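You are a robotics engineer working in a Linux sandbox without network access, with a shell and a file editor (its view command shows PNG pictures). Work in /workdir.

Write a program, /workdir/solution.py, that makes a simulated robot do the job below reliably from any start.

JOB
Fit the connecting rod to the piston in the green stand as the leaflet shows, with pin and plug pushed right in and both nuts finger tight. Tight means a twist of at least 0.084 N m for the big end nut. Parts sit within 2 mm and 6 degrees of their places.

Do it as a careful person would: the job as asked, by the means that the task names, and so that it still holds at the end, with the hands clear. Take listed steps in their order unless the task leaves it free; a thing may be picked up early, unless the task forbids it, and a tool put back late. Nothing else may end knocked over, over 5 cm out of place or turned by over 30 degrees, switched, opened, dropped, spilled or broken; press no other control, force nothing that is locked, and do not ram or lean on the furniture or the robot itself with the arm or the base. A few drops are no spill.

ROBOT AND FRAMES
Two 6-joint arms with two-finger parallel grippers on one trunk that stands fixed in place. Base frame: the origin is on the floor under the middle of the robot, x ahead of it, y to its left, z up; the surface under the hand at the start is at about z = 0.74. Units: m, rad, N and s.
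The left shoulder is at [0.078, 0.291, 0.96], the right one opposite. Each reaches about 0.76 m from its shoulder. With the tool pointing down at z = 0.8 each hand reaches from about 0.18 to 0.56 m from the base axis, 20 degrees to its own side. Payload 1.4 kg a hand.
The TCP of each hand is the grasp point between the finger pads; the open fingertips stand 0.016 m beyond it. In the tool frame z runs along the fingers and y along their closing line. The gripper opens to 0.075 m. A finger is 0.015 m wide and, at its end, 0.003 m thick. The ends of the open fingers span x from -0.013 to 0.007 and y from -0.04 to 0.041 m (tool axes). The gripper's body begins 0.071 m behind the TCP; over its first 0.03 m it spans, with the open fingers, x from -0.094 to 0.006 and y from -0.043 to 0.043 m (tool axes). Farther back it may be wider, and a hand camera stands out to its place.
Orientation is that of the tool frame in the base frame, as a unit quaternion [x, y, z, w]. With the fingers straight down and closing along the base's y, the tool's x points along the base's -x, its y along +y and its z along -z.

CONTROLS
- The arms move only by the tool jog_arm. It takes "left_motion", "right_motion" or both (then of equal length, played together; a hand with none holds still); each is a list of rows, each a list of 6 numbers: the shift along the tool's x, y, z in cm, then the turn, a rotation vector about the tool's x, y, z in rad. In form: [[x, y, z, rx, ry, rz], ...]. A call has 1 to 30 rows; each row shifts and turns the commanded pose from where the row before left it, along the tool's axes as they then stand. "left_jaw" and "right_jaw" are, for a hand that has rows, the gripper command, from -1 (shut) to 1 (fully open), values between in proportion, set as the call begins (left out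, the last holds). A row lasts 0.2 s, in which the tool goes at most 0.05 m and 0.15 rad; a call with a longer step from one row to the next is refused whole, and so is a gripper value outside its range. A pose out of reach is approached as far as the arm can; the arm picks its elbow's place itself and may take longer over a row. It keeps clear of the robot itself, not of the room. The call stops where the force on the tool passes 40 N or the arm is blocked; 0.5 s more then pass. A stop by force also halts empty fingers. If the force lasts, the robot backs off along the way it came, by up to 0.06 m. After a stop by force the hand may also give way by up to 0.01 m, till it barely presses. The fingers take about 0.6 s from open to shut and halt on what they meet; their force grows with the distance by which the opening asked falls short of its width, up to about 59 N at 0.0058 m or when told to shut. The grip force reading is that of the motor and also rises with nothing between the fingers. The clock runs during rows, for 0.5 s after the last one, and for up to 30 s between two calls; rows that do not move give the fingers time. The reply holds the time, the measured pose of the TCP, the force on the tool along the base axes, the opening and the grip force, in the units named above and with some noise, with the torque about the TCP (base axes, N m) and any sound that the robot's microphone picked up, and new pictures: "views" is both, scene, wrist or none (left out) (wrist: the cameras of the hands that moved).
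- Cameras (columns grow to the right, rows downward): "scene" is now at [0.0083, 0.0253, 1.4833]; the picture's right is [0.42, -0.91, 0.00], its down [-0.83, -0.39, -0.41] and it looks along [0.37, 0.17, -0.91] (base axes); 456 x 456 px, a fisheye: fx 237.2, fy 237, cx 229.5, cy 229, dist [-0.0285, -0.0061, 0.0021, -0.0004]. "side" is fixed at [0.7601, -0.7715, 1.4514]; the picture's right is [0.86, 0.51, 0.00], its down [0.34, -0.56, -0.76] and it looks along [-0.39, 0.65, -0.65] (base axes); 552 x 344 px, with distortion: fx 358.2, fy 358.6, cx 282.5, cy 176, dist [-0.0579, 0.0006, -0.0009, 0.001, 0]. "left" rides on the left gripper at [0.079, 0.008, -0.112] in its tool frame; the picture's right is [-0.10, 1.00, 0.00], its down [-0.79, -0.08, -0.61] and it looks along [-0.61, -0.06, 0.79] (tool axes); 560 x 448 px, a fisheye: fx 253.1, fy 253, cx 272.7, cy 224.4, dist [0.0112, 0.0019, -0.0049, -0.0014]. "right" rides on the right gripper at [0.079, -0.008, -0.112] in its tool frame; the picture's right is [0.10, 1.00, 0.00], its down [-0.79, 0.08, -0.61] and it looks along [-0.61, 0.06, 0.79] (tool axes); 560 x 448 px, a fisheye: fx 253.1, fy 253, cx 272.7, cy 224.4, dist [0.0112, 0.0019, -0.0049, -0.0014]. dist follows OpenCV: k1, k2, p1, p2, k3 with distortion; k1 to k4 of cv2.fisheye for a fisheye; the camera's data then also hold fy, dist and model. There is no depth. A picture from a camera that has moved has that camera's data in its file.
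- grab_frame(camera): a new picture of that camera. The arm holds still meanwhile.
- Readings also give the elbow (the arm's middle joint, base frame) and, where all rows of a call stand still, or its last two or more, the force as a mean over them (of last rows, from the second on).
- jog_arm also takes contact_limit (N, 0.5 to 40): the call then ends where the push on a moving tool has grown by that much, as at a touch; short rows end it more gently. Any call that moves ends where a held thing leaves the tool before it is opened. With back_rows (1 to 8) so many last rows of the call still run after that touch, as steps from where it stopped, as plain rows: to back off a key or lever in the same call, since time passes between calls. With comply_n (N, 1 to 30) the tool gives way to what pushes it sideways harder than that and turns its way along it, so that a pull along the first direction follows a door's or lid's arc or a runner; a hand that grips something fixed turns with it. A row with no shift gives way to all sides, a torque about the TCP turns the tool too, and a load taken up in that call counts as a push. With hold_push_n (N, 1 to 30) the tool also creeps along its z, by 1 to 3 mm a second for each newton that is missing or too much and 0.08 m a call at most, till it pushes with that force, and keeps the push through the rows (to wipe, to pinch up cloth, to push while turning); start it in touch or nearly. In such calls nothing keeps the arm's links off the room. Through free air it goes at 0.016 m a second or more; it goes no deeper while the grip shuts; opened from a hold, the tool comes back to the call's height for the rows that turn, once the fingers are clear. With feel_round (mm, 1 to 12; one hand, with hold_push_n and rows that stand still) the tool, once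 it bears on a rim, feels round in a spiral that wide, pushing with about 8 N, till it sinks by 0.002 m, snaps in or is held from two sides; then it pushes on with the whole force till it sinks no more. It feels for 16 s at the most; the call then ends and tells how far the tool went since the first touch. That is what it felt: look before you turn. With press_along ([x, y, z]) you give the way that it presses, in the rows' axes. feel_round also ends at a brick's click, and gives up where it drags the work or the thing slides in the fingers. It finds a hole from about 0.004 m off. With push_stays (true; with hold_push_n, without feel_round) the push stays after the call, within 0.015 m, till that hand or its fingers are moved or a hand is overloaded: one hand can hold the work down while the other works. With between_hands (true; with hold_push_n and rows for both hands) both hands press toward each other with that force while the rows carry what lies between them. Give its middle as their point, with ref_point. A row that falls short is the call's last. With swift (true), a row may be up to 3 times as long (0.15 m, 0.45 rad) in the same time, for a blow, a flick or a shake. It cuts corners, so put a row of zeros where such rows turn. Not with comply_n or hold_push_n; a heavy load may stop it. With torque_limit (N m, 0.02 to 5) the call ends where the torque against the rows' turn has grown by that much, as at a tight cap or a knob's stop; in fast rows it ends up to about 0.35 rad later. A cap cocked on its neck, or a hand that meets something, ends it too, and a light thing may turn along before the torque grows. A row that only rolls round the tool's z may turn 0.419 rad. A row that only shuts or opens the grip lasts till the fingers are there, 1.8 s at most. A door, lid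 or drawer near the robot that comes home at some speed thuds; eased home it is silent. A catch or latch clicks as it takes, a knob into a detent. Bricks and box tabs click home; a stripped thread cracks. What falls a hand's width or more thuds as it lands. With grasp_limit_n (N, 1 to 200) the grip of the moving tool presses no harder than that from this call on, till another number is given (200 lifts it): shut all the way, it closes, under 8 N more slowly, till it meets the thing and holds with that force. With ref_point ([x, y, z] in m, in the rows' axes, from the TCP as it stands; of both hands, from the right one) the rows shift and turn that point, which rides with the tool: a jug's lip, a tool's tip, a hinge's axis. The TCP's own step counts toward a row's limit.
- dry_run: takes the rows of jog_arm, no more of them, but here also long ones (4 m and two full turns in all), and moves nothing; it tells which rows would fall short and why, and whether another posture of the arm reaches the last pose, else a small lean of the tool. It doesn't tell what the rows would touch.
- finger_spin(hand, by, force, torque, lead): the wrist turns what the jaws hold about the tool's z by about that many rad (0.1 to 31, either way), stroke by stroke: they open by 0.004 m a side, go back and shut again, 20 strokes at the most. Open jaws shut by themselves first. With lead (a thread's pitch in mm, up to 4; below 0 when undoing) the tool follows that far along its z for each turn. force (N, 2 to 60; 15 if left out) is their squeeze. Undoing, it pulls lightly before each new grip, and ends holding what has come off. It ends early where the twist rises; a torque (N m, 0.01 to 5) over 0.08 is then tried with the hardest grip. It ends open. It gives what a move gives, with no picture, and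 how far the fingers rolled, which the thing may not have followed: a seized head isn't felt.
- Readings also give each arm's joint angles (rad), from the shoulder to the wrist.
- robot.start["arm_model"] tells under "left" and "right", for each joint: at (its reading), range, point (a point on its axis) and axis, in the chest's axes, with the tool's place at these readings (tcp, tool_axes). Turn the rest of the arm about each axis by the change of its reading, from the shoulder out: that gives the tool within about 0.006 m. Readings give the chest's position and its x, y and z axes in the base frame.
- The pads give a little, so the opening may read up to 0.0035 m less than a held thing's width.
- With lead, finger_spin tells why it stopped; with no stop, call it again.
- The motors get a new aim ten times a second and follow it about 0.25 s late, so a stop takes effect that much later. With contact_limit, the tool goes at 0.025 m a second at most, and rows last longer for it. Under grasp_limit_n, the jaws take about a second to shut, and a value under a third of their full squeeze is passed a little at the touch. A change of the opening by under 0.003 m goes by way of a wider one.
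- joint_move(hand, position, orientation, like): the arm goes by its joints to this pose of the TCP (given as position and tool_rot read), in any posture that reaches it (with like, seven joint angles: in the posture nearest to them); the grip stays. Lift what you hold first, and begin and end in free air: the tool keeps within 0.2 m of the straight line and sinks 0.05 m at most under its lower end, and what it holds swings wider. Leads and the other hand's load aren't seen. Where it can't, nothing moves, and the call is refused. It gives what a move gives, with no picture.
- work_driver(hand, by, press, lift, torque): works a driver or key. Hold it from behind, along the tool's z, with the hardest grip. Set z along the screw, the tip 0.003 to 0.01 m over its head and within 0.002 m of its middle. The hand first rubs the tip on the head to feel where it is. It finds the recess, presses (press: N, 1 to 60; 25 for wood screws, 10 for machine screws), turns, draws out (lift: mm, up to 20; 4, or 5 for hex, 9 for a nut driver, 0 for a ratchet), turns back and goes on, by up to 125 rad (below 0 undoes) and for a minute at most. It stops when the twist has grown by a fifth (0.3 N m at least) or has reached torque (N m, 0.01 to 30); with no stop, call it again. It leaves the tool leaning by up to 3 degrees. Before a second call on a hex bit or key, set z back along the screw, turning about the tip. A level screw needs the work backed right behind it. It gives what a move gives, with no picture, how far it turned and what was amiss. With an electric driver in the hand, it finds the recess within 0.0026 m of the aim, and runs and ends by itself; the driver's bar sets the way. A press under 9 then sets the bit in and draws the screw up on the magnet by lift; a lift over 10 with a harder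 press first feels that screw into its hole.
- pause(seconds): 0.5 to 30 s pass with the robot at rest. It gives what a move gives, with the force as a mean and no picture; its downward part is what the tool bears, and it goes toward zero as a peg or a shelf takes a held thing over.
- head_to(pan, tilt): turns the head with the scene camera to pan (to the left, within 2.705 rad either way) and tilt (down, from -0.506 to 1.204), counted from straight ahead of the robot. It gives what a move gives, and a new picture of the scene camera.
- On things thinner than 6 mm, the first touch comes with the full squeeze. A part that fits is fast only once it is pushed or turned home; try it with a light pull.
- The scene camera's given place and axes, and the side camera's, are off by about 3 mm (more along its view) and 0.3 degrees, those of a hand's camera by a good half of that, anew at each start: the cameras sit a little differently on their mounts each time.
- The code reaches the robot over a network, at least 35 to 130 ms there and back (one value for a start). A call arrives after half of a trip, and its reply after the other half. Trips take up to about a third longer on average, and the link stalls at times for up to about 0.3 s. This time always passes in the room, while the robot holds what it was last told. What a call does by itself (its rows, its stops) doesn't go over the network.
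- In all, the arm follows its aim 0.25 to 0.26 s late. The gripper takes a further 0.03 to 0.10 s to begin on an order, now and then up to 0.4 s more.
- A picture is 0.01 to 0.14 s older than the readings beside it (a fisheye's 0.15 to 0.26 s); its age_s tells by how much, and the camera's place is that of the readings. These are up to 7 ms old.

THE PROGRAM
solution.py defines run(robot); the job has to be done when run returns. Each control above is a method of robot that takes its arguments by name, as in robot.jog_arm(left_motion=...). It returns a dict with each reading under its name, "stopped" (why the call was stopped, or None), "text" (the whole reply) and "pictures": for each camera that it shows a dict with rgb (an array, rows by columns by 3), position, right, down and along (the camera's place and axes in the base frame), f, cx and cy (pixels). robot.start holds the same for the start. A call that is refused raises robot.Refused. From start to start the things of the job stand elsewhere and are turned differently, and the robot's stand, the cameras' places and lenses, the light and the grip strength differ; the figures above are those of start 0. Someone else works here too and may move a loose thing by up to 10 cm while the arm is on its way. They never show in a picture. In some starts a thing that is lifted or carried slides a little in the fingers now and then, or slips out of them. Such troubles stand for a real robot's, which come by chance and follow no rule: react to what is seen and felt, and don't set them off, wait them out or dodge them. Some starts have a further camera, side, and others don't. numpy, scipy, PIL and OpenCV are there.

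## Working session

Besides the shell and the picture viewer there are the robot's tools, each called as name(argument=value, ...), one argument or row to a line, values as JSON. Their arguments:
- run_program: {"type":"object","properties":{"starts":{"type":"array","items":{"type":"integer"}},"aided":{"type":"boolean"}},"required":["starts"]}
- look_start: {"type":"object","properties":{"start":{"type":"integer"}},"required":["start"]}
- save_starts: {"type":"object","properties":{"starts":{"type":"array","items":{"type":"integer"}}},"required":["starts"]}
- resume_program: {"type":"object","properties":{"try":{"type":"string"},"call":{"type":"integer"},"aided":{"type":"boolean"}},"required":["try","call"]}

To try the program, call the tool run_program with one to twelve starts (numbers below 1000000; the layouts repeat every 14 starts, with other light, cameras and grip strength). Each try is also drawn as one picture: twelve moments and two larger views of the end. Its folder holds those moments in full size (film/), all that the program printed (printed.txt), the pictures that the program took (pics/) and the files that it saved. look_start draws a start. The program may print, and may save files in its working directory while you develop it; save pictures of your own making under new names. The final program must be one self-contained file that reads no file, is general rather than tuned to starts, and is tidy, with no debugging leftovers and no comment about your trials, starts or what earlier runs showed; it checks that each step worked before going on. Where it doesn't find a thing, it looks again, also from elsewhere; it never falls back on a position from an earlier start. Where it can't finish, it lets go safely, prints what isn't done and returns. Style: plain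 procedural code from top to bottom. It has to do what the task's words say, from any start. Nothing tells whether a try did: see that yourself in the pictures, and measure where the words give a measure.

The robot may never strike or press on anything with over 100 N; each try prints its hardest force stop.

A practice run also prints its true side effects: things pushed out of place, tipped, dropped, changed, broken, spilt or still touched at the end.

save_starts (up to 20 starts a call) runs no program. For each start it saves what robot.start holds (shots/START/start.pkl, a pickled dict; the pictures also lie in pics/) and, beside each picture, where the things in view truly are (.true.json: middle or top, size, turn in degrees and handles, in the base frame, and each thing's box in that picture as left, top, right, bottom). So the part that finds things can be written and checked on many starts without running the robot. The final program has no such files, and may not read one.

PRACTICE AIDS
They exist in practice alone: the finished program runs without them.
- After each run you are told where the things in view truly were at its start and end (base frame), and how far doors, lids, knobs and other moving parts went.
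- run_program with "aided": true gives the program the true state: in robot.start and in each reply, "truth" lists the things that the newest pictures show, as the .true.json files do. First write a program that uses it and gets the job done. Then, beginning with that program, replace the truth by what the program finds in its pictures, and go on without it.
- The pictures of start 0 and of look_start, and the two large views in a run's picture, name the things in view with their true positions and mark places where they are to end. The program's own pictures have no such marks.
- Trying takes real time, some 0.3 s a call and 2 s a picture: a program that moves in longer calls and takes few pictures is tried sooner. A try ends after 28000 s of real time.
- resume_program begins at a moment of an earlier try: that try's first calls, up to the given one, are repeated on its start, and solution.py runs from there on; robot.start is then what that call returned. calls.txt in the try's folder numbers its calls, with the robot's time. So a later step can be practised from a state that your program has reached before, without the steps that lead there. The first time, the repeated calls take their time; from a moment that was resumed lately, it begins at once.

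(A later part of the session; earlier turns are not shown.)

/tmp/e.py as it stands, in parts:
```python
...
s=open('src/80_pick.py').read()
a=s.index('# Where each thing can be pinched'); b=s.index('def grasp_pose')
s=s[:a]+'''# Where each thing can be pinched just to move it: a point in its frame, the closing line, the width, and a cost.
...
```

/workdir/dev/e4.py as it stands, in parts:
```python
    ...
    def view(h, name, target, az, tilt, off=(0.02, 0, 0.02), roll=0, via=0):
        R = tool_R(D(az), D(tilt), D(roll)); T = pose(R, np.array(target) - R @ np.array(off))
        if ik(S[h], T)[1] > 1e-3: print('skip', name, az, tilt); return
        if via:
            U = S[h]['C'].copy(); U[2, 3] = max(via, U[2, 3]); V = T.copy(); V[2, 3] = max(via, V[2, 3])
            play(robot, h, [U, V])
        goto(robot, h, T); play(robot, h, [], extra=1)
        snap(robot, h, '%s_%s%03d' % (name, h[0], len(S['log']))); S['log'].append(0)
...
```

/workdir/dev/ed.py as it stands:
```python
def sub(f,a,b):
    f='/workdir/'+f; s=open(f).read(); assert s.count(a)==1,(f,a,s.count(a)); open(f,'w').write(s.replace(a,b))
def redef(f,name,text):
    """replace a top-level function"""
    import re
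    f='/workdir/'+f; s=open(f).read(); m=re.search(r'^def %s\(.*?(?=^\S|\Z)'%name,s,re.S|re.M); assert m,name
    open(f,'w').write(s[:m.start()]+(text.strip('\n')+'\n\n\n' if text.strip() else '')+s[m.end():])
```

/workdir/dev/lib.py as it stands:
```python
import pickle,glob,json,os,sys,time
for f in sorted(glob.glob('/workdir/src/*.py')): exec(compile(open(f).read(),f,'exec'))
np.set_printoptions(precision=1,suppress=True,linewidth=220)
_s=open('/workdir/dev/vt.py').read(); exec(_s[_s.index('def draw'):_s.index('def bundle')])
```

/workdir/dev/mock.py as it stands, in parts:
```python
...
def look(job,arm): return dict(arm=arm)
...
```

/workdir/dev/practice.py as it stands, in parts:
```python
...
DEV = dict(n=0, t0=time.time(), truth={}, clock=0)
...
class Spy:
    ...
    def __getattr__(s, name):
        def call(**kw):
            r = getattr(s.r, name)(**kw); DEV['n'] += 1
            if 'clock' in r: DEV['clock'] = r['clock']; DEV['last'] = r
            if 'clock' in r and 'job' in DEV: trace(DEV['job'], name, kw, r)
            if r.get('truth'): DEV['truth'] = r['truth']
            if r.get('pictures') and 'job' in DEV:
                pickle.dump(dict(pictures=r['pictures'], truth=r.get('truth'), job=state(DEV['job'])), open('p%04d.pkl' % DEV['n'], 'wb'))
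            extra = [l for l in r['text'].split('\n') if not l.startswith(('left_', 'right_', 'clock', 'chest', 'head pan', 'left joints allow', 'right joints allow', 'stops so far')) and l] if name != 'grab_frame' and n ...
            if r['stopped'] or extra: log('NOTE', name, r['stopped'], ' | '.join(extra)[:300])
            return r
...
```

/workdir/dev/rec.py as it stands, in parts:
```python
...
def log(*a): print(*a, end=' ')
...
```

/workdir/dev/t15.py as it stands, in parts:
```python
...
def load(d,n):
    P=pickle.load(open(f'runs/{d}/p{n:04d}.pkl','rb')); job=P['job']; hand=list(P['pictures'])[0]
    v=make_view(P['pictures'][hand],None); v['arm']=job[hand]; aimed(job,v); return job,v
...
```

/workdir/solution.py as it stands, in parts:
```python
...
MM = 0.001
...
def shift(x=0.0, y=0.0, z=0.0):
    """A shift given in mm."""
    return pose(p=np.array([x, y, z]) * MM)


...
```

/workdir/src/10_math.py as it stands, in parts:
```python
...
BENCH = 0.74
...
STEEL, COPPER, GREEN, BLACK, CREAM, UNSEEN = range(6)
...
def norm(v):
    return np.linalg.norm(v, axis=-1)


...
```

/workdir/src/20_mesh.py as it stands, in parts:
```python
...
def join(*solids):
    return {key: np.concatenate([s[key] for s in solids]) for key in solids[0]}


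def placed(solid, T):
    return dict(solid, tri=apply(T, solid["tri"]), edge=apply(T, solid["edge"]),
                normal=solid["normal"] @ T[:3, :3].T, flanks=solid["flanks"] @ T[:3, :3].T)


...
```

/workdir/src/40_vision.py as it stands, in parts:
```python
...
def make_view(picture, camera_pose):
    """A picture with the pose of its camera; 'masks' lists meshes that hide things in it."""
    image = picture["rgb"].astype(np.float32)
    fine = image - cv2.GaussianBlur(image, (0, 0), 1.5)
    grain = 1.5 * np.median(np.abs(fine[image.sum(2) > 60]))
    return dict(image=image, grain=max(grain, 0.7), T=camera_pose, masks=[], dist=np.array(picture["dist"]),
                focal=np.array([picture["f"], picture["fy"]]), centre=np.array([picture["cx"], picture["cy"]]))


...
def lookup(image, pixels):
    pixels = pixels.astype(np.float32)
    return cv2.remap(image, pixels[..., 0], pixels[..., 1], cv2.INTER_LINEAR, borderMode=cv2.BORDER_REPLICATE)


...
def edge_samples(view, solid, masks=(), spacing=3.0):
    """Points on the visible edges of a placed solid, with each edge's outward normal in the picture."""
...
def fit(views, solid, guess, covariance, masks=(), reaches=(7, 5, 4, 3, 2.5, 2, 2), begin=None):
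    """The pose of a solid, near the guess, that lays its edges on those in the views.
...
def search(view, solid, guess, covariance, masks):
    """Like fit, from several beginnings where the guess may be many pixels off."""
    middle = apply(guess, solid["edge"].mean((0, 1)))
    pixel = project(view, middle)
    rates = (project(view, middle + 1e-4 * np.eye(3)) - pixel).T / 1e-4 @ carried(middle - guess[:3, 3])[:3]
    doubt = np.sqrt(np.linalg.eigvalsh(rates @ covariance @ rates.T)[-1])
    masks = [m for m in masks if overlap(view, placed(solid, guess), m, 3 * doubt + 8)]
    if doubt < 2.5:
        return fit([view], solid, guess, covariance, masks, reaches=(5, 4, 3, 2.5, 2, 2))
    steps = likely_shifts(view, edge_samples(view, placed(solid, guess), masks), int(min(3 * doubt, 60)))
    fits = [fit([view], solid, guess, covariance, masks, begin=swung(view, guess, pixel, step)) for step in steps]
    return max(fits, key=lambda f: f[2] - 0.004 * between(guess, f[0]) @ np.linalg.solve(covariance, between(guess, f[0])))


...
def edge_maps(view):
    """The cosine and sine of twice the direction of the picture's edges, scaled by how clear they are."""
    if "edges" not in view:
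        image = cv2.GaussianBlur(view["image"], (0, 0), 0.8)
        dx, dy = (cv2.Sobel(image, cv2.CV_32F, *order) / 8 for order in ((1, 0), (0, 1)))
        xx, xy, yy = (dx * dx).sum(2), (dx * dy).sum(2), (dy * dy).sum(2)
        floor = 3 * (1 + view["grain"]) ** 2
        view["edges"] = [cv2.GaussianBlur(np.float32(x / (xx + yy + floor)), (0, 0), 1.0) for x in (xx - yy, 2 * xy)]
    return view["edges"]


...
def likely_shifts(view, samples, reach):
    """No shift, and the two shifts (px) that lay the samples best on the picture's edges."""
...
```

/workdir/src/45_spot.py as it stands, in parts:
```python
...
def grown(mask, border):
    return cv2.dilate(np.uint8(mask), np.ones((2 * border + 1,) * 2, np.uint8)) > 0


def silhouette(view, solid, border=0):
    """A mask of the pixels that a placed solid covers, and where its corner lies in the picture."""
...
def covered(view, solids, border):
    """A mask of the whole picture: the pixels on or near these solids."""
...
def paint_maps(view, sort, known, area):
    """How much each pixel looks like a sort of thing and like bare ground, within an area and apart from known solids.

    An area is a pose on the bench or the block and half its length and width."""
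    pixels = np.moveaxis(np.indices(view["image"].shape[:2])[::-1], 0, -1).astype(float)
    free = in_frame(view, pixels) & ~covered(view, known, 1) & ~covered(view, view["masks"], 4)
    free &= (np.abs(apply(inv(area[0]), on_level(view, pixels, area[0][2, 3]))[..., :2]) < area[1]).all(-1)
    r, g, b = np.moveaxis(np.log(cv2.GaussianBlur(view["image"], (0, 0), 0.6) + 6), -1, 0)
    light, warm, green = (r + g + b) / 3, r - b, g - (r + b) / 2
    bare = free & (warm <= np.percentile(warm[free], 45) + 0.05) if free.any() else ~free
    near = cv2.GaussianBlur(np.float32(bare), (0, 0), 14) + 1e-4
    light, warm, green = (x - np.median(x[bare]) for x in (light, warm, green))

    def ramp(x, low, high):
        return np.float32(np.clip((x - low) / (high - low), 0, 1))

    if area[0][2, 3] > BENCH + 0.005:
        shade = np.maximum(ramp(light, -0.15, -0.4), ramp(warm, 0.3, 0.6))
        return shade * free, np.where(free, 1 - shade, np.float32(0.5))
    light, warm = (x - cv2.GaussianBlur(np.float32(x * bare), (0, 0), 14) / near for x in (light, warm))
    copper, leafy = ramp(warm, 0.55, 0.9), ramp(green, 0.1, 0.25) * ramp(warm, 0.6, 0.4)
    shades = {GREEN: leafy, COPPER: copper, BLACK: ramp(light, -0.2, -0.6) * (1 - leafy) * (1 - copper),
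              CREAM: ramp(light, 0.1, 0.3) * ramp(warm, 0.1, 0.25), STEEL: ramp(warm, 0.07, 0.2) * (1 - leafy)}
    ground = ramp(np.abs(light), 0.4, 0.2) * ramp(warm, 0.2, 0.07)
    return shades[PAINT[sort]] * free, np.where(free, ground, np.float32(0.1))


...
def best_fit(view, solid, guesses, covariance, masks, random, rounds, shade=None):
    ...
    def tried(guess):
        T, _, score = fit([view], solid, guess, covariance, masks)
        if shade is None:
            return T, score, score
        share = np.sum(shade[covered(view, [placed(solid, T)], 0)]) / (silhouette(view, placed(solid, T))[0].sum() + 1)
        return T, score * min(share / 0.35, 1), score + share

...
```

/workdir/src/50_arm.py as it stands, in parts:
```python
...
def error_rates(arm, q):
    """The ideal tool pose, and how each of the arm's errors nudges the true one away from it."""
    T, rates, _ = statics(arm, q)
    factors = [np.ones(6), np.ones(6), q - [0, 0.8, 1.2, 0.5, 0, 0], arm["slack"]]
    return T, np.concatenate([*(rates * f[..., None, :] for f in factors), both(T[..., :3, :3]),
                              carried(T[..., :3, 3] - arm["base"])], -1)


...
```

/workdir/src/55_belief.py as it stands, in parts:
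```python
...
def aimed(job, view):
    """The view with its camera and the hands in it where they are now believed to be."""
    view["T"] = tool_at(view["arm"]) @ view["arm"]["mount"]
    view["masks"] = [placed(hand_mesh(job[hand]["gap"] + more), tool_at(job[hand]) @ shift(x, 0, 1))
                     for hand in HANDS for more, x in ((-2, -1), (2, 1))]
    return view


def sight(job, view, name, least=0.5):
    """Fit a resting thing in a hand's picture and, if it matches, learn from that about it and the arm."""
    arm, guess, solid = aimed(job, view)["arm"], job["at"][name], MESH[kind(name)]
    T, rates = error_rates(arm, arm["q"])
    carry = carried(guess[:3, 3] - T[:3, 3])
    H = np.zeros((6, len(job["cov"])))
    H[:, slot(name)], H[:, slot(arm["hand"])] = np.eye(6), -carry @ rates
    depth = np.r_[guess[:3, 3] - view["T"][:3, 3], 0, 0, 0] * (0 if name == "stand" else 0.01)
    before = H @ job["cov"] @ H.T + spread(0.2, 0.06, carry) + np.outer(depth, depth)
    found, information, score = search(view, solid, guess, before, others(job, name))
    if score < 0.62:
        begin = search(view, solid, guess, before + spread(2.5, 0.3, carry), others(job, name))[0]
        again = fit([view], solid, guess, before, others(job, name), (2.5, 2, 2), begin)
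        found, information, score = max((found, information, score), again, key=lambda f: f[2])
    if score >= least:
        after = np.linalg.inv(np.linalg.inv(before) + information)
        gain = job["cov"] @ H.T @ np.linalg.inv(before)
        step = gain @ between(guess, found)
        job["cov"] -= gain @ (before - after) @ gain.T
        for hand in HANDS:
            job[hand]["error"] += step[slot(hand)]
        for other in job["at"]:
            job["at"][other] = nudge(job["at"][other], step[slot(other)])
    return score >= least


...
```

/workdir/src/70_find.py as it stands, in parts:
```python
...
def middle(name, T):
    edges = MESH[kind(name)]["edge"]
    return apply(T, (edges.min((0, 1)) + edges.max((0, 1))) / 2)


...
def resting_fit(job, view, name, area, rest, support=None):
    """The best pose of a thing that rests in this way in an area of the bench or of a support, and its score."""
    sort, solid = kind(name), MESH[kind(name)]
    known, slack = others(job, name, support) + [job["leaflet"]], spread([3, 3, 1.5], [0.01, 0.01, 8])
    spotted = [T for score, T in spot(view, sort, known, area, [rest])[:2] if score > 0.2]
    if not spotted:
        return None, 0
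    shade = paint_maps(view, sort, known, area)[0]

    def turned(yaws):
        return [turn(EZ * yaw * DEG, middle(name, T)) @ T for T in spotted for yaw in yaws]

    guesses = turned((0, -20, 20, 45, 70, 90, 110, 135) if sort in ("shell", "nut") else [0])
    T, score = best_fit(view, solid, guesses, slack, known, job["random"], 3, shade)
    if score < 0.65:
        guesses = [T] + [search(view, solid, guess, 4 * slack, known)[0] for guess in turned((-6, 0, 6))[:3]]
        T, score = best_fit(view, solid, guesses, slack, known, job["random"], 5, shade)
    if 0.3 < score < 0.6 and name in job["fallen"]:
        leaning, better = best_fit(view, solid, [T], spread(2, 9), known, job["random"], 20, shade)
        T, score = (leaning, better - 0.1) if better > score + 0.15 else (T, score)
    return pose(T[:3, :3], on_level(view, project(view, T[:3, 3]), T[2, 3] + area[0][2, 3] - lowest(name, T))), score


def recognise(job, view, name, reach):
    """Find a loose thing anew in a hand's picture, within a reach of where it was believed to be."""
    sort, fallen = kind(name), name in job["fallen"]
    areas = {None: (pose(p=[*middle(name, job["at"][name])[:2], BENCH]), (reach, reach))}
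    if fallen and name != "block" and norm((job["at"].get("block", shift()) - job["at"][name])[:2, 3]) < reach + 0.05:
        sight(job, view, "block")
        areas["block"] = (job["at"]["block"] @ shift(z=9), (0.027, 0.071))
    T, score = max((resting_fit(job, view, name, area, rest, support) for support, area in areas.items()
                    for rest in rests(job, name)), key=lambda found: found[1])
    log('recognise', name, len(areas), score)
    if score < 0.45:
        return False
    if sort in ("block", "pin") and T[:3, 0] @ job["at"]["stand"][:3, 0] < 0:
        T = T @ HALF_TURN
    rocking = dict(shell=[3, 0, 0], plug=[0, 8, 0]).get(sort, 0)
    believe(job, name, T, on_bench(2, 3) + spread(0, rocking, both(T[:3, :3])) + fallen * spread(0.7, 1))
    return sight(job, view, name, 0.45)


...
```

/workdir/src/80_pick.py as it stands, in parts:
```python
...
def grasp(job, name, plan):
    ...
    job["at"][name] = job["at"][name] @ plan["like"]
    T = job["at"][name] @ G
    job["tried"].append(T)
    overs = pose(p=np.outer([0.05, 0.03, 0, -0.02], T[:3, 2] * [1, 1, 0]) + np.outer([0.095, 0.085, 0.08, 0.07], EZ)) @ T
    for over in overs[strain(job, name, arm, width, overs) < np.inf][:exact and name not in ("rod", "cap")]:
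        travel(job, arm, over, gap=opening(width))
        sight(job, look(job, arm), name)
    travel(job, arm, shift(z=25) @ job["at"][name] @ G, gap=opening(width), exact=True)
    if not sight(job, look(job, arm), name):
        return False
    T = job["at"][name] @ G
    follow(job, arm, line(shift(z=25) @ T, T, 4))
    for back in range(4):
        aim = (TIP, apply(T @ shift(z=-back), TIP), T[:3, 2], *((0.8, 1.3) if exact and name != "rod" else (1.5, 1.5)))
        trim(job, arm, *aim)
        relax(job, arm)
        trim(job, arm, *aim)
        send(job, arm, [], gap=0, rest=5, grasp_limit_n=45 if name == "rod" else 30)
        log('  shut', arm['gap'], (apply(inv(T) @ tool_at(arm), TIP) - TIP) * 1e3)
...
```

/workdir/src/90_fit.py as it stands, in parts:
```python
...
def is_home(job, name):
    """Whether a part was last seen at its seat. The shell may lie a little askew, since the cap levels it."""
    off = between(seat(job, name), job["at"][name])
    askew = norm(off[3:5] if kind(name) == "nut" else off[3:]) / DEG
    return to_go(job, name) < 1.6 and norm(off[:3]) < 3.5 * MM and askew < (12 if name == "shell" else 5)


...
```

View /workdir/v/a.png

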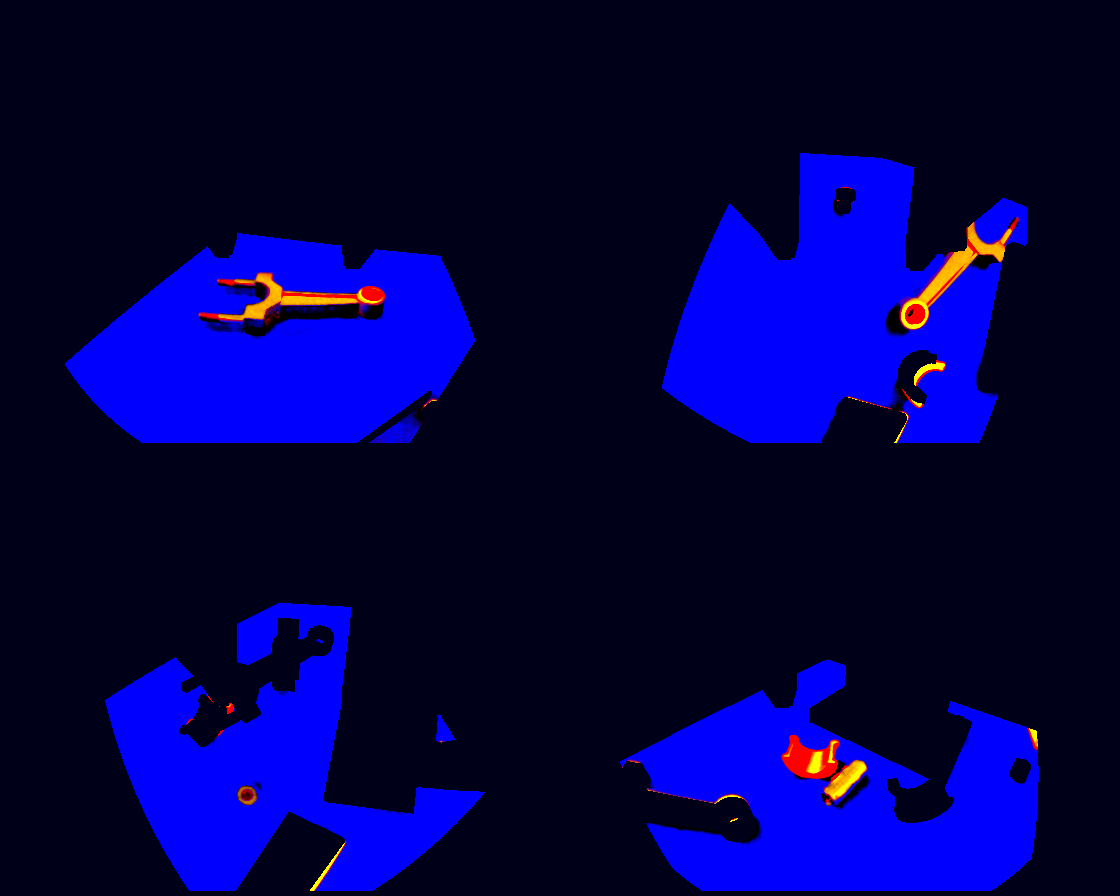

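```bash
cd /workdir; python3 - <<'E'
exec(open('dev/ed.py').read())
sub('src/40_vision.py','''    if doubt < 2.5:
        return fit([view], solid, guess, covariance, masks, reaches=(5, 4, 3, 2.5, 2, 2))
    steps = likely_shifts(view, edge_samples(view, placed(solid, guess), masks), int(min(3 * doubt, 60)))
''','''    samples = edge_samples(view, placed(solid, guess), masks)
    if doubt < 2.5 or not len(samples["point"]):
        return fit([view], solid, guess, covariance, masks, reaches=(5, 4, 3, 2.5, 2, 2))
    steps = likely_shifts(view, samples, int(min(3 * doubt, 60)))
''')
E
python3 dev/rec.py 029_start1:468,475:nut_1 029_start8:540:pin 029_start3:316:pin  029_start10:329,336:pin 029_start8:158,161,185:plug 029_start10:411,427:plug 029_start3:413:plug m=15 size=400x300
```

```text
029_start1 468 recognise nut 1 2 0.6721702520778557 True 2.1s [ 454.1 -112.   755.6] [-0.  1.  0.] -157 [([0.684, -0.016, 0.746], 102.0, 0), ([0.453, -0.11, 0.756], -49.0, 0)]
029_start1 475 recognise nut 1 1 0 False 0.3s [693.1 -14.9 746.5] [0. 1. 0.] 0 [([0.684, -0.016, 0.746], 102.0, 0), ([0.453, -0.11, 0.756], -49.0, 0)]
029_start8 540 recognise pin 2 0.5482447895756614 True 4.1s [ 453.3 -131.8  757.3] [-0.  0.  1.] -38 [([0.447, -0.135, 0.758], -128.0, 90)]
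029_start3 316 recognise pin 2 0.5580763195424077 True 2.5s [ 429.8 -322.5  760.5] [-1.  0. -0.] -67 [([0.413, -0.312, 0.761], -148.0, 0)]
029_start10 329 recognise pin 2 0.4130867601535299 False 3.2s [554.9 -47.3 747.9] [0. 0. 1.] 0 [([0.529, -0.057, 0.748], -90.0, 90)]
029_start10 336 recognise pin 2 0.5591799565854955 True 2.9s [528.  -60.7 747.5] [-0.  0.  1.] -1 [([0.529, -0.057, 0.748], -90.0, 90)]
029_start8 158 recognise plug 2 0.44896568903036776 False 3.5s [515.6   1.8 747. ] [-0.3  0.   1. ] 0 [([0.569, -0.087, 0.747], 83.0, 73)]
029_start8 161 recognise plug 2 0.46860905179044204 True 4.2s [575.7 -85.1 746.9] [-0.4  0.   0.9] -8 [([0.569, -0.087, 0.747], 83.0, 73)]
029_start8 185 recognise plug 2 0.44986000797636644 False 3.6s [576.8 -84.  747. ] [-0.3  0.   1. ] -30 [([0.569, -0.087, 0.747], 83.0, 73)]
029_start10 411 recognise plug 2 0.5362903771895078 True 3.2s [562.9 -41.9 750. ] [ 1. -0. -0.] -178 [([0.565, -0.041, 0.747], -104.0, 73)]
029_start10 427 recognise plug 2 0.6499187028557785 True 5.0s [563.2 -37.  749.2] [-0.7  0.3  0.7] -71 [([0.565, -0.041, 0.747], -104.0, 73)]
029_start3 413 recognise plug 2 0.5832161344353608 True 3.3s [ 490.3 -510.1  747. ] [-0.3  0.   1. ] -1 [([0.472, -0.498, 0.748], -111.0, 90)]
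```

View /workdir/v/a.png

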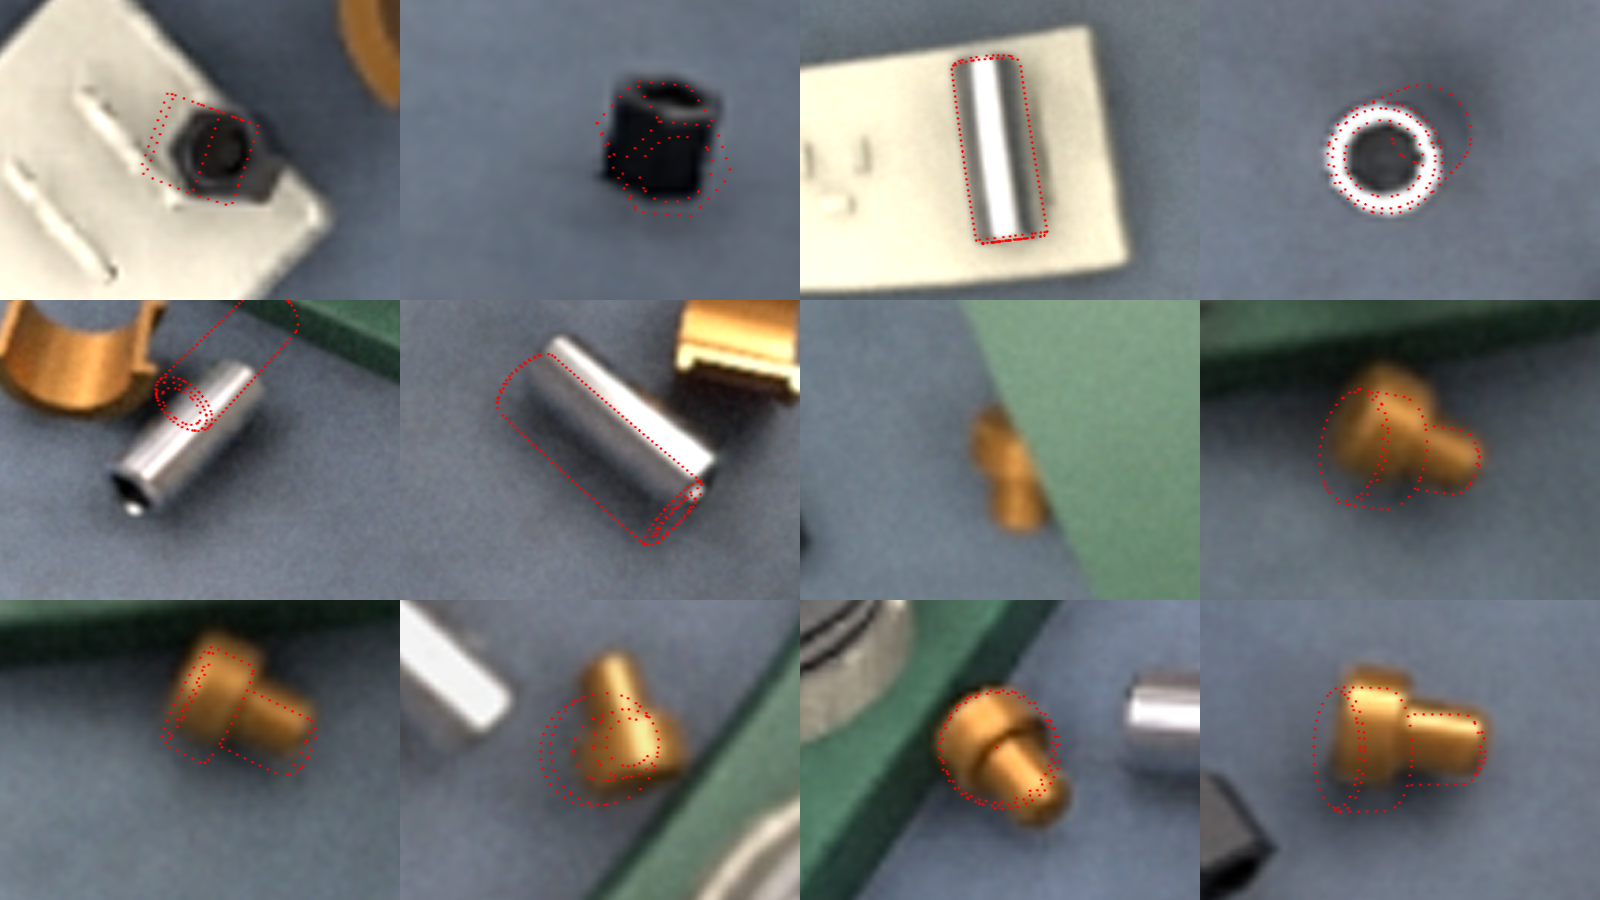

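```bash
cd /workdir; python3 - <<'E'
exec(open('dev/ed.py').read())
sub('src/55_belief.py','''def sight(job, view, name, least=0.5):''','''def clearest(view, name, T):
    """The view to fit a thing in. On the bench the plug's highlights outdo its outline, so its colour alone is kept."""
    if name != "plug" or T[2, 3] > BENCH + 0.013:
        return view
    warm = np.log((view["image"][..., 0] + 6) / (view["image"][..., 2] + 6))
    copper = 60 * np.clip(warm - np.median(warm[warm < -0.05]), 0.35, 1.1) + 100
    return dict(view, image=np.dstack([copper] * 3), only=COPPER, edges=[])


def sight(job, view, name, least=0.5):''')
sub('src/55_belief.py','''    T, rates = error_rates(arm, arm["q"])
    carry =''','''    view, (T, rates) = clearest(view, name, guess), error_rates(arm, arm["q"])
    carry =''')
sub('src/40_vision.py','if "edges" not in view:','if not view["edges"]:')
sub('src/40_vision.py','T=camera_pose, masks=[], dist=np.array(picture["dist"]),\n                focal','T=camera_pose, masks=[], edges=[], dist=np.array(picture["dist"]),\n                focal')
sub('src/70_find.py','''    shade = paint_maps(view, sort, known, area)[0]
''','''    shade, view = paint_maps(view, sort, known, area)[0], clearest(view, name, spotted[0])
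''')
sub('src/45_spot.py','return T, score * min(share / 0.35, 1), score + share','return T, score * min(share / 0.35, 1) + 0.2 * (share - 0.5), score + share')
sub('src/70_find.py','return sight(job, view, name, 0.45)','return sight(job, view, name, 0.4)')
E
python3 dev/rec.py 029_start8:83,110,112,123:plug  029_start10:329,336:pin 029_start8:158,161,185:plug 029_start10:411,427:plug 029_start3:413:plug m=15 size=400x300
```

```text
029_start8 83 recognise plug 2 0.46620504454282996 True 3.0s [ 290.8 -291.3  747. ] [-0.3 -0.   1. ] 171 [([0.288, -0.297, 0.747], -135.0, 73)]
029_start8 110 recognise plug 2 0.451334413189896 True 3.5s [ 309.7 -141.9  747. ] [-0.3  0.   1. ] -86 [([0.302, -0.147, 0.747], 3.0, 73)]
029_start8 112 recognise plug 2 0.7901204689072655 False 3.5s [ 309.2 -143.   750.9] [ 0.3 -0.3  0.9] -85 [([0.302, -0.147, 0.747], 3.0, 73)]
029_start8 123 recognise plug 2 0.4615922614396432 True 3.7s [ 307.9 -142.6  747. ] [-0.3 -0.   1. ] -82 [([0.302, -0.147, 0.747], 3.0, 73)]
029_start10 329 recognise pin 2 0.4953551136201038 True 3.4s [526.7  -8.8 747.8] [-0. -0.  1.] 72 [([0.529, -0.057, 0.748], -90.0, 90)]
029_start10 336 recognise pin 2 0.5474767842844133 True 2.9s [528.  -60.7 747.5] [-0.  0.  1.] -1 [([0.529, -0.057, 0.748], -90.0, 90)]
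029_start8 158 recognise plug 2 0.3895019987051815 False 3.3s [515.6   1.8 747. ] [-0.3  0.   1. ] 0 [([0.569, -0.087, 0.747], 83.0, 73)]
029_start8 161 recognise plug 2 0.6321204053846043 True 3.5s [577.9 -82.2 746.9] [-0.3  0.   0.9] -31 [([0.569, -0.087, 0.747], 83.0, 73)]
029_start8 185 recognise plug 2 0.5871327381367452 True 3.3s [569.4 -74.1 747. ] [-0.2 -0.   1. ] 140 [([0.569, -0.087, 0.747], 83.0, 73)]
029_start10 411 recognise plug 2 0.4602121292133675 True 3.1s [561.1 -36.  747. ] [-0.3  0.   1. ] 130 [([0.565, -0.041, 0.747], -104.0, 73)]
029_start10 427 recognise plug 2 0.650007758148472 True 5.2s [569.7 -46.  746.6] [-0.2  0.   1. ] -66 [([0.565, -0.041, 0.747], -104.0, 73)]
029_start3 413 recognise plug 2 0.6883473575855807 True 2.7s [ 491. -508.  747.] [-0.3  0.   1. ] -5 [([0.472, -0.498, 0.748], -111.0, 90)]
```

View /workdir/v/a.png

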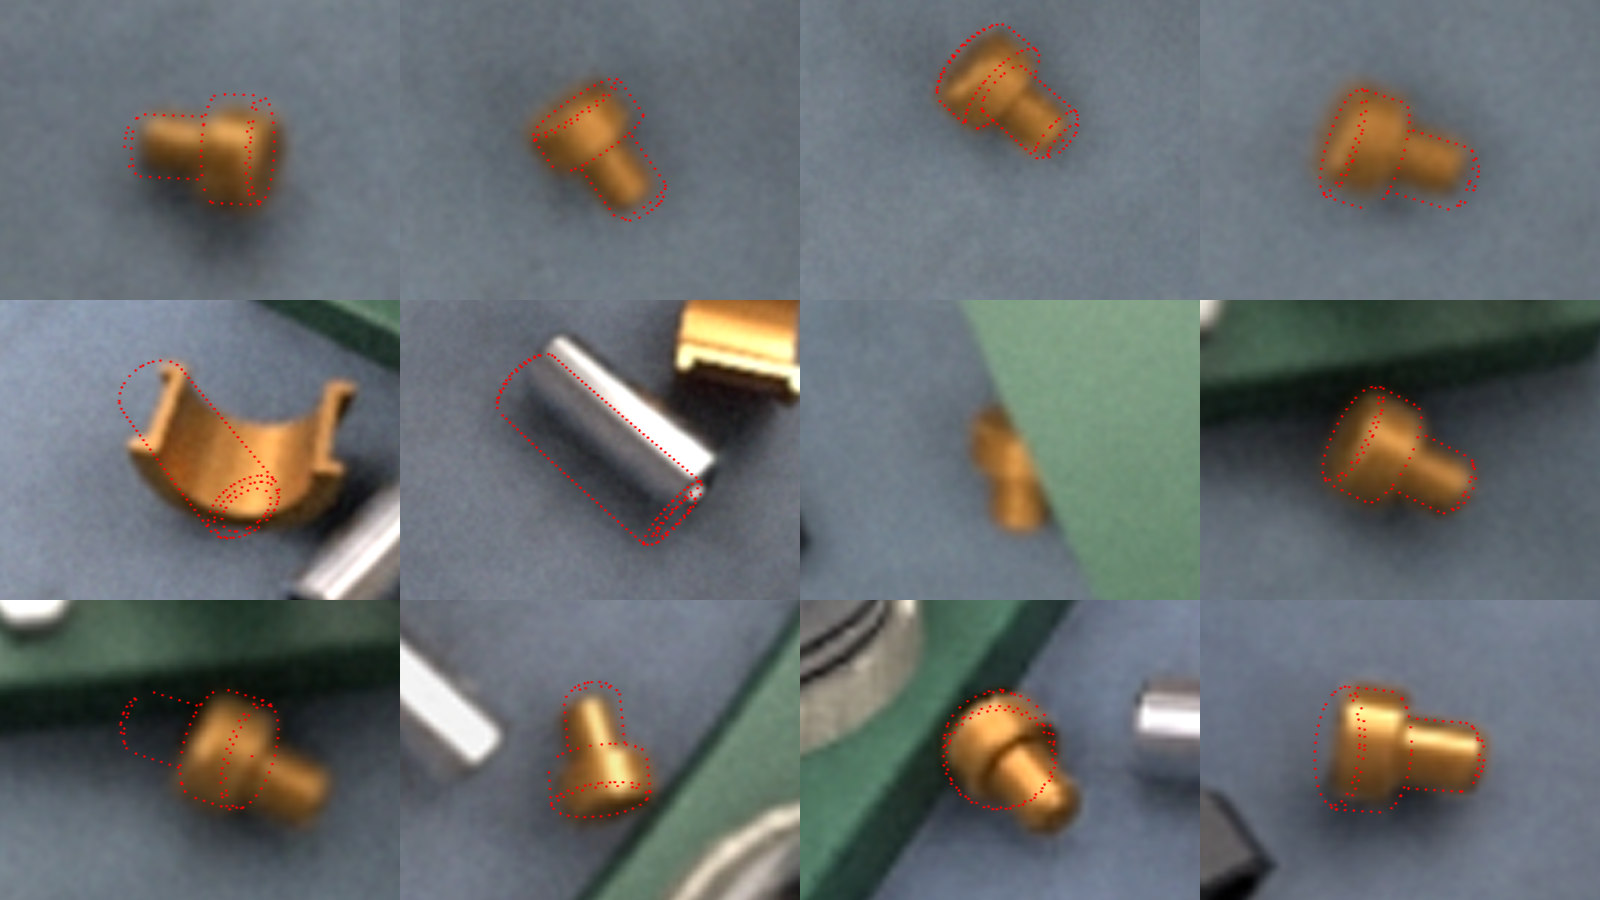

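```bash
cd /workdir; python3 - <<'E'
exec(open('dev/ed.py').read())
sub('src/55_belief.py','60 * np.clip(warm - np.median(warm[warm < -0.05]), 0.35, 1.1)','90 * np.clip(warm - np.percentile(warm, 25), 0.12, 0.7)')
sub('src/45_spot.py','''        share = np.sum(shade[covered(view, [placed(solid, T)], 0)]) / (silhouette(view, placed(solid, T))[0].sum() + 1)
        return T, score * min(share / 0.35, 1) + 0.2 * (share - 0.5), score + share''','''        inside, low = silhouette(view, placed(solid, T), 6)
        within, around = (lookup(shade, np.argwhere(mask)[None, :32000, ::-1] + low).mean() if mask.any() else 0
                          for mask in (inside, grown(inside, 5) & ~grown(inside, 1)))
        return T, score * min(within / 0.35, 1) + 0.2 * (within - 2 * around - 0.4), score + within - 2 * around''')
sub('src/45_spot.py','STEEL: ramp(warm, 0.07, 0.2) * (1 - leafy)}','\n              STEEL: ramp(warm, 0.07, 0.2) * (1 - leafy) * (1 - copper * (sort == "pin"))}')
sub('src/45_spot.py','0.25), \n','0.25),\n')
sub('src/70_find.py','if 0.3 < score < 0.6 and name in job["fallen"]:','if 0.3 < score < 0.6 and name in job["fallen"] and sort not in ("plug", "nut"):')
E
cat > dev/regress.py <<'E'
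exec(open('/workdir/dev/lib.py').read())
import re
S=[0]
def log(*a):
    if a[0]=='recognise': S[0]=a[-1]
for d in sys.argv[1:]:
    out=[]
    for l in open(f'runs/{d}/log.txt'):
        m=re.match(r'\[(\d+) .*\] recognise (\D+(?: \d)??) \d+ ([\d.]+)$',l.strip()) or re.match(r'\[(\d+) .*\] recognise (nut \d) \d+ ([\d.]+)$',l.strip())
        if not m: continue
        n,name,old=int(m[1]),m[2],float(m[3]); P=pickle.load(open(f'runs/{d}/p{n:04d}.pkl','rb')); job=P['job']; job.setdefault('fallen',[])
        if name in job['fallen'] and n%3: continue
        hand=[h for h in P['pictures']][0]; v=make_view(P['pictures'][hand],None); v['arm']=job[hand]; aimed(job,v)
        t0=time.time(); r=recognise(job,v,name,.16 if name in job['fallen']+['rod','block'] else .07); T=job['at'][name]
        word = dict(rod='conn', pin='gud').get(name, name.split()[0]); tr=[t for t in P['truth'] or [] if word in t['name']]
        e=min([norm(middle(name,T)-t['centre'])*1e3 for t in tr],default=-1)
        out.append('%d %s%s %.2f>%.2f%s'%(n,name,'*'*(name in job['fallen']),old,S[0],(' e%.0f'%e if e>25 else '') if r else ' NO'))
    print(d,' | '.join(out))
E
(timeout 570 python3 dev/regress.py 028_start6 029_start1 029_start8 & timeout 570 python3 dev/regress.py 029_start3 029_start10 026_start4; wait)
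```

```text
029_start3 55 shell 0.89>0.99 | 72 shell* 0.94>1.01 | 90 shell* 0.80>0.88 | 108 shell* 0.95>1.05 | 123 cap 0.90>0.99 | 159 cap* 0.86>0.94 | 178 nut 1 0.83>0.91 | 198 nut 1* 0.75>0.80 | 231 nut 1* 0.86>0.86 | 274 rod 0.32>0.63 | 279 rod 0.37>0.67 | 284 rod 0.36>0.68 | 291 rod* 0.32>0.63 | 296 block 0.85>0.89 | 339 pin* 0.56>0.37 NO | 342 block 0.84>0.90 | 375 plug* 0.00>0.00 NO | 405 plug* 0.29>0.50 | 411 plug* 0.70>0.74
029_start10 55 cap 0.89>0.99 | 71 cap 0.92>1.02 | 99 cap* 0.77>0.82 | 138 cap* 0.91>1.01 | 159 nut 1 0.73>0.77 | 195 nut 1* 0.65>0.79 | 218 rod 0.88>0.98 | 276 rod* 0.83>0.92 | 295 block 0.89>0.97 | 312 pin* 0.58>0.54 | 336 pin* 0.52>0.34 NO | 351 pin* 0.49>0.54 | 357 pin* 0.56>0.28 NO | 366 pin* 0.56>0.54 | 395 block 0.88>0.97 | 411 plug* 0.46>0.70 | 417 plug* 0.53>0.64 | 447 plug* 0.00>0.29 NO | 453 plug* 0.00>0.00 NO | 456 plug* 0.00>0.00 NO | 459 plug* 0.00>0.00 NO | 462 shell 0.81>0.90 | 478 shell 0.93>1.03 | 516 shell* 0.00>0.00 NO
026_start4 58 rod 0.86>0.95 | 190 block 0.71>0.68 | 240 block 0.89>0.92 | 286 shell 0.93>1.02 | 302 shell 0.94>1.02 | 329 cap 0.72>0.79 | 342 cap 0.52>0.62 | 355 cap 0.78>0.88 | 369 cap* 0.69>0.78 | 384 cap* 0.74>0.83 | 429 cap* 0.76>0.87 | 444 cap* 0.86>0.96 | 471 cap* 0.72>0.79 | 486 cap* 0.68>0.76
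028_start6 55 rod 0.73>0.83 | 73 rod 0.87>0.97 | 118 block 0.70>0.70 e30 | 120 block 0.90>0.97 | 181 block 0.93>1.03 | 222 shell 0.94>1.04 | 247 cap 0.91>1.00 | 274 nut 1 0.76>0.81 | 361 nut 2 0.80>0.88
029_start1 54 block 0.78>0.76 e29 | 61 block 0.93>0.97 | 81 pin* 0.77>0.81 | 99 pin* 0.54>0.64 | 143 block 0.92>1.01 | 192 plug* 0.57>0.79 | 213 plug* 0.52>0.65 | 216 plug* 0.66>0.83 | 234 plug* 0.40>0.76 | 266 shell 0.51>0.68 | 283 shell 0.90>1.01 | 303 shell* 0.94>1.05 | 324 shell* 0.91>0.98 | 328 cap 0.84>0.92 | 348 cap 0.85>0.94 | 408 cap* 0.79>0.90 | 450 nut 1 0.76>0.79 | 468 nut 1* 0.00>0.66 | 492 nut 1* 0.00>0.00 NO | 500 rod 0.67>0.76 | 518 rod 0.78>0.87 | 537 rod* 0.71>0.77 | 549 rod* 0.42>0.68 | 561 rod* 0.40>0.55 | 567 rod* 0.00>0.00 NO | 570 rod* 0.37>0.61 | 573 rod* 0.29>0.14 NO
029_start8 54 block 0.64>0.67 | 90 plug* 0.54>0.73 | 123 plug* 0.63>0.67 | 138 plug* 0.64>0.78 | 174 plug* 0.68>0.96 | 183 plug* 0.60>0.78 | 189 plug* 0.50>0.47 | 192 shell 0.85>0.95 | 210 shell 0.96>1.06 | 255 shell* 0.71>0.80 | 281 cap 0.86>0.94 | 300 cap* 0.71>0.77 | 321 cap* 0.87>0.96 | 336 cap* 0.78>0.85 | 353 nut 1 0.69>0.76 | 387 nut 1* 0.75>0.85 | 390 nut 1* 0.74>0.82 | 411 rod 0.87>0.97 | 428 rod 0.84>0.93 | 444 rod* 0.89>0.98 | 483 rod* 0.87>0.96 | 501 block 0.56>0.88 | 512 block 0.92>0.98 | 540 pin* 0.00>0.59 | 546 pin* 0.72>0.73 | 552 pin* 0.00>0.67 | 558 pin* 0.00>0.72
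```

```bash
cd /workdir; python3 - <<'E'
exec(open('dev/ed.py').read())
sub('src/70_find.py','''else [0])
''','''else [0])
    guesses += [spotted[0] @ shift(y=y) for y in (-28, -14, 14, 28) if sort == "block"]  # the pin hides one end of it
''')
sub('src/70_find.py','''    if score < 0.45:
        return False
    if sort in''','''    least = 0.3 if sort == "pin" else 0.45  # the pin mirrors the bench, so its outline is faint
    if score < least:
        return False
    if sort in''')
sub('src/70_find.py','return sight(job, view, name, 0.4)','return sight(job, view, name, least - 0.05)')
sub('src/80_pick.py','''    if not sight(job, look(job, arm), name):
        return False
    T = job''','''    if not sight(job, look(job, arm), name, 0.35 if name in job["fallen"] else 0.5):
        return False
    T = job''')
sub('src/90_fit.py','norm(off[:3]) < 3.5 * MM','norm(off[:3]) < 4.5 * MM')
sub('dev/practice.py',"            r = getattr(s.r, name)(**kw); DEV['n'] += 1\n","            if time.time() - DEV['t0'] > DEV.get('limit', 2500): raise RuntimeError('dev time limit')\n            r = getattr(s.r, name)(**kw); DEV['n'] += 1\n")
E
python3 dev/rec.py 028_start6:118:block 029_start1:54:block;  (timeout 500 python3 dev/mock.py 0 3 4 7 8 9 11 &  timeout 500 python3 dev/mock.py 1 2 5 10 6 12 13; wait) | cut -c1-200; dev/build.sh dev/practice.py dev/x5.py; python3 dev/names.py solution.py
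```

```text
028_start6 118 recognise block 1 0.9950839 True 1.0s [ 507.2 -159.9  746.3] [-0. -0.  1.] 26 [([0.497, -0.156, 0.747], -64.0, 0)]
029_start1 54 recognise block 1 0.97311497 True 0.9s [ 442.2 -178.1  746.3] [-0. -0.  1.] -1 [([0.435, -0.179, 0.747], -91.0, 0)]
1 10s 171 411.1 ['rod left 1.9*', 'rod right 0.4', 'pin right 0.7', 'plug right 0.4', 'shell left 2.7', 'cap right 0.7', 'nut 1 right 4.2*', 'nut 1 left 0.5', 'nut 2 right 0.6']
2 8s 174 401.20000000000005 ['rod left 1.9*', 'rod left 0.5', 'pin right 1.1', 'plug right 0.5', 'shell right 1.9*', 'shell left 0.4', 'cap left 1.3', 'nut 1 left 0.7', 'nut 2 right 0.8']
5 4s 164 380.6 ['rod left 2.0*', 'rod right 0.4', 'pin right 0.6', 'plug right 0.4', 'shell right 0.9', 'cap left 0.7', 'nut 1 right 0.6', 'nut 2 right 0.6']
10 5s 163 356.5 ['rod right 1.3', 'pin right 0.7', 'plug right 0.4', 'shell right 0.6', 'cap left 2.7*', 'cap right 1.0', 'nut 1 right 0.7', 'nut 2 right 0.6']
6 5s 164 380.8 ['rod left 1.9*', 'rod right 0.4', 'pin right 0.6', 'plug right 0.4', 'shell right 1.5', 'cap left 0.7', 'nut 1 right 0.6', 'nut 2 right 0.5']
12 5s 164 384.8 ['rod left 2.0*', 'rod right 0.5', 'pin right 0.6', 'plug right 0.4', 'shell left 0.4', 'cap left 0.6', 'nut 1 right 0.6', 'nut 2 right 0.5']
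13 4s 165 396.3 ['rod left 2.2*', 'rod right 0.4', 'pin left 0.6', 'plug left 0.3', 'shell right 0.9', 'cap left 0.8', 'nut 1 right 0.6', 'nut 2 right 0.6']
0 4s 161 386.3 ['rod right 1.7*', 'rod left 0.4', 'pin right 0.6', 'plug right 0.4', 'shell left 0.4', 'cap left 0.9', 'nut 1 right 0.7', 'nut 2 right 0.6']
3 3s 159 347.70000000000005 ['rod right 3.4*', 'rod right 0.4', 'pin right 0.8', 'plug right 0.5', 'shell right 0.4', 'cap right 0.6', 'nut 1 right 0.6', 'nut 2 right 0.8']
4 8s 181 394.1 ['rod left 0.9', 'pin left 1.5', 'plug left 1.0', 'shell left 2.2*', 'shell left 0.5', 'cap left 2.2*', 'cap left 0.6', 'nut 1 left 3.0*', 'nut 1 left 0.5', 'nut 2 left 0.8']
7 8s 172 385.20000000000005 ['rod left 2.1*', 'rod left 0.5', 'pin left 0.8', 'plug left 0.7', 'shell left 0.4', 'cap left 0.5', 'nut 1 left 0.7', 'nut 2 right 2.3*', 'nut 2 left 0.6']
8 5s 164 389.8 ['rod left 1.9*', 'rod right 0.5', 'pin left 0.6', 'plug left 0.3', 'shell left 1.3', 'cap right 0.7', 'nut 1 right 0.7', 'nut 2 right 0.8']
9 5s 172 384.8 ['rod left 2.7*', 'rod left 0.6', 'pin right 2.2*', 'pin left 0.8', 'plug left 1.2', 'shell left 0.5', 'cap left 1.0', 'nut 1 left 0.5', 'nut 2 left 0.9']
11 10s 186 431.20000000000005 ['rod left 2.0*', 'rod right 0.4', 'pin right 0.6', 'plug right 0.4', 'shell right 2.0*', 'shell left 0.5', 'cap left 2.4*', 'cap right 0.6', 'nut 1 right 0.7', 'nut 2 ri
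2062 solution.py
unused ['force', 'os', 'restore']
```

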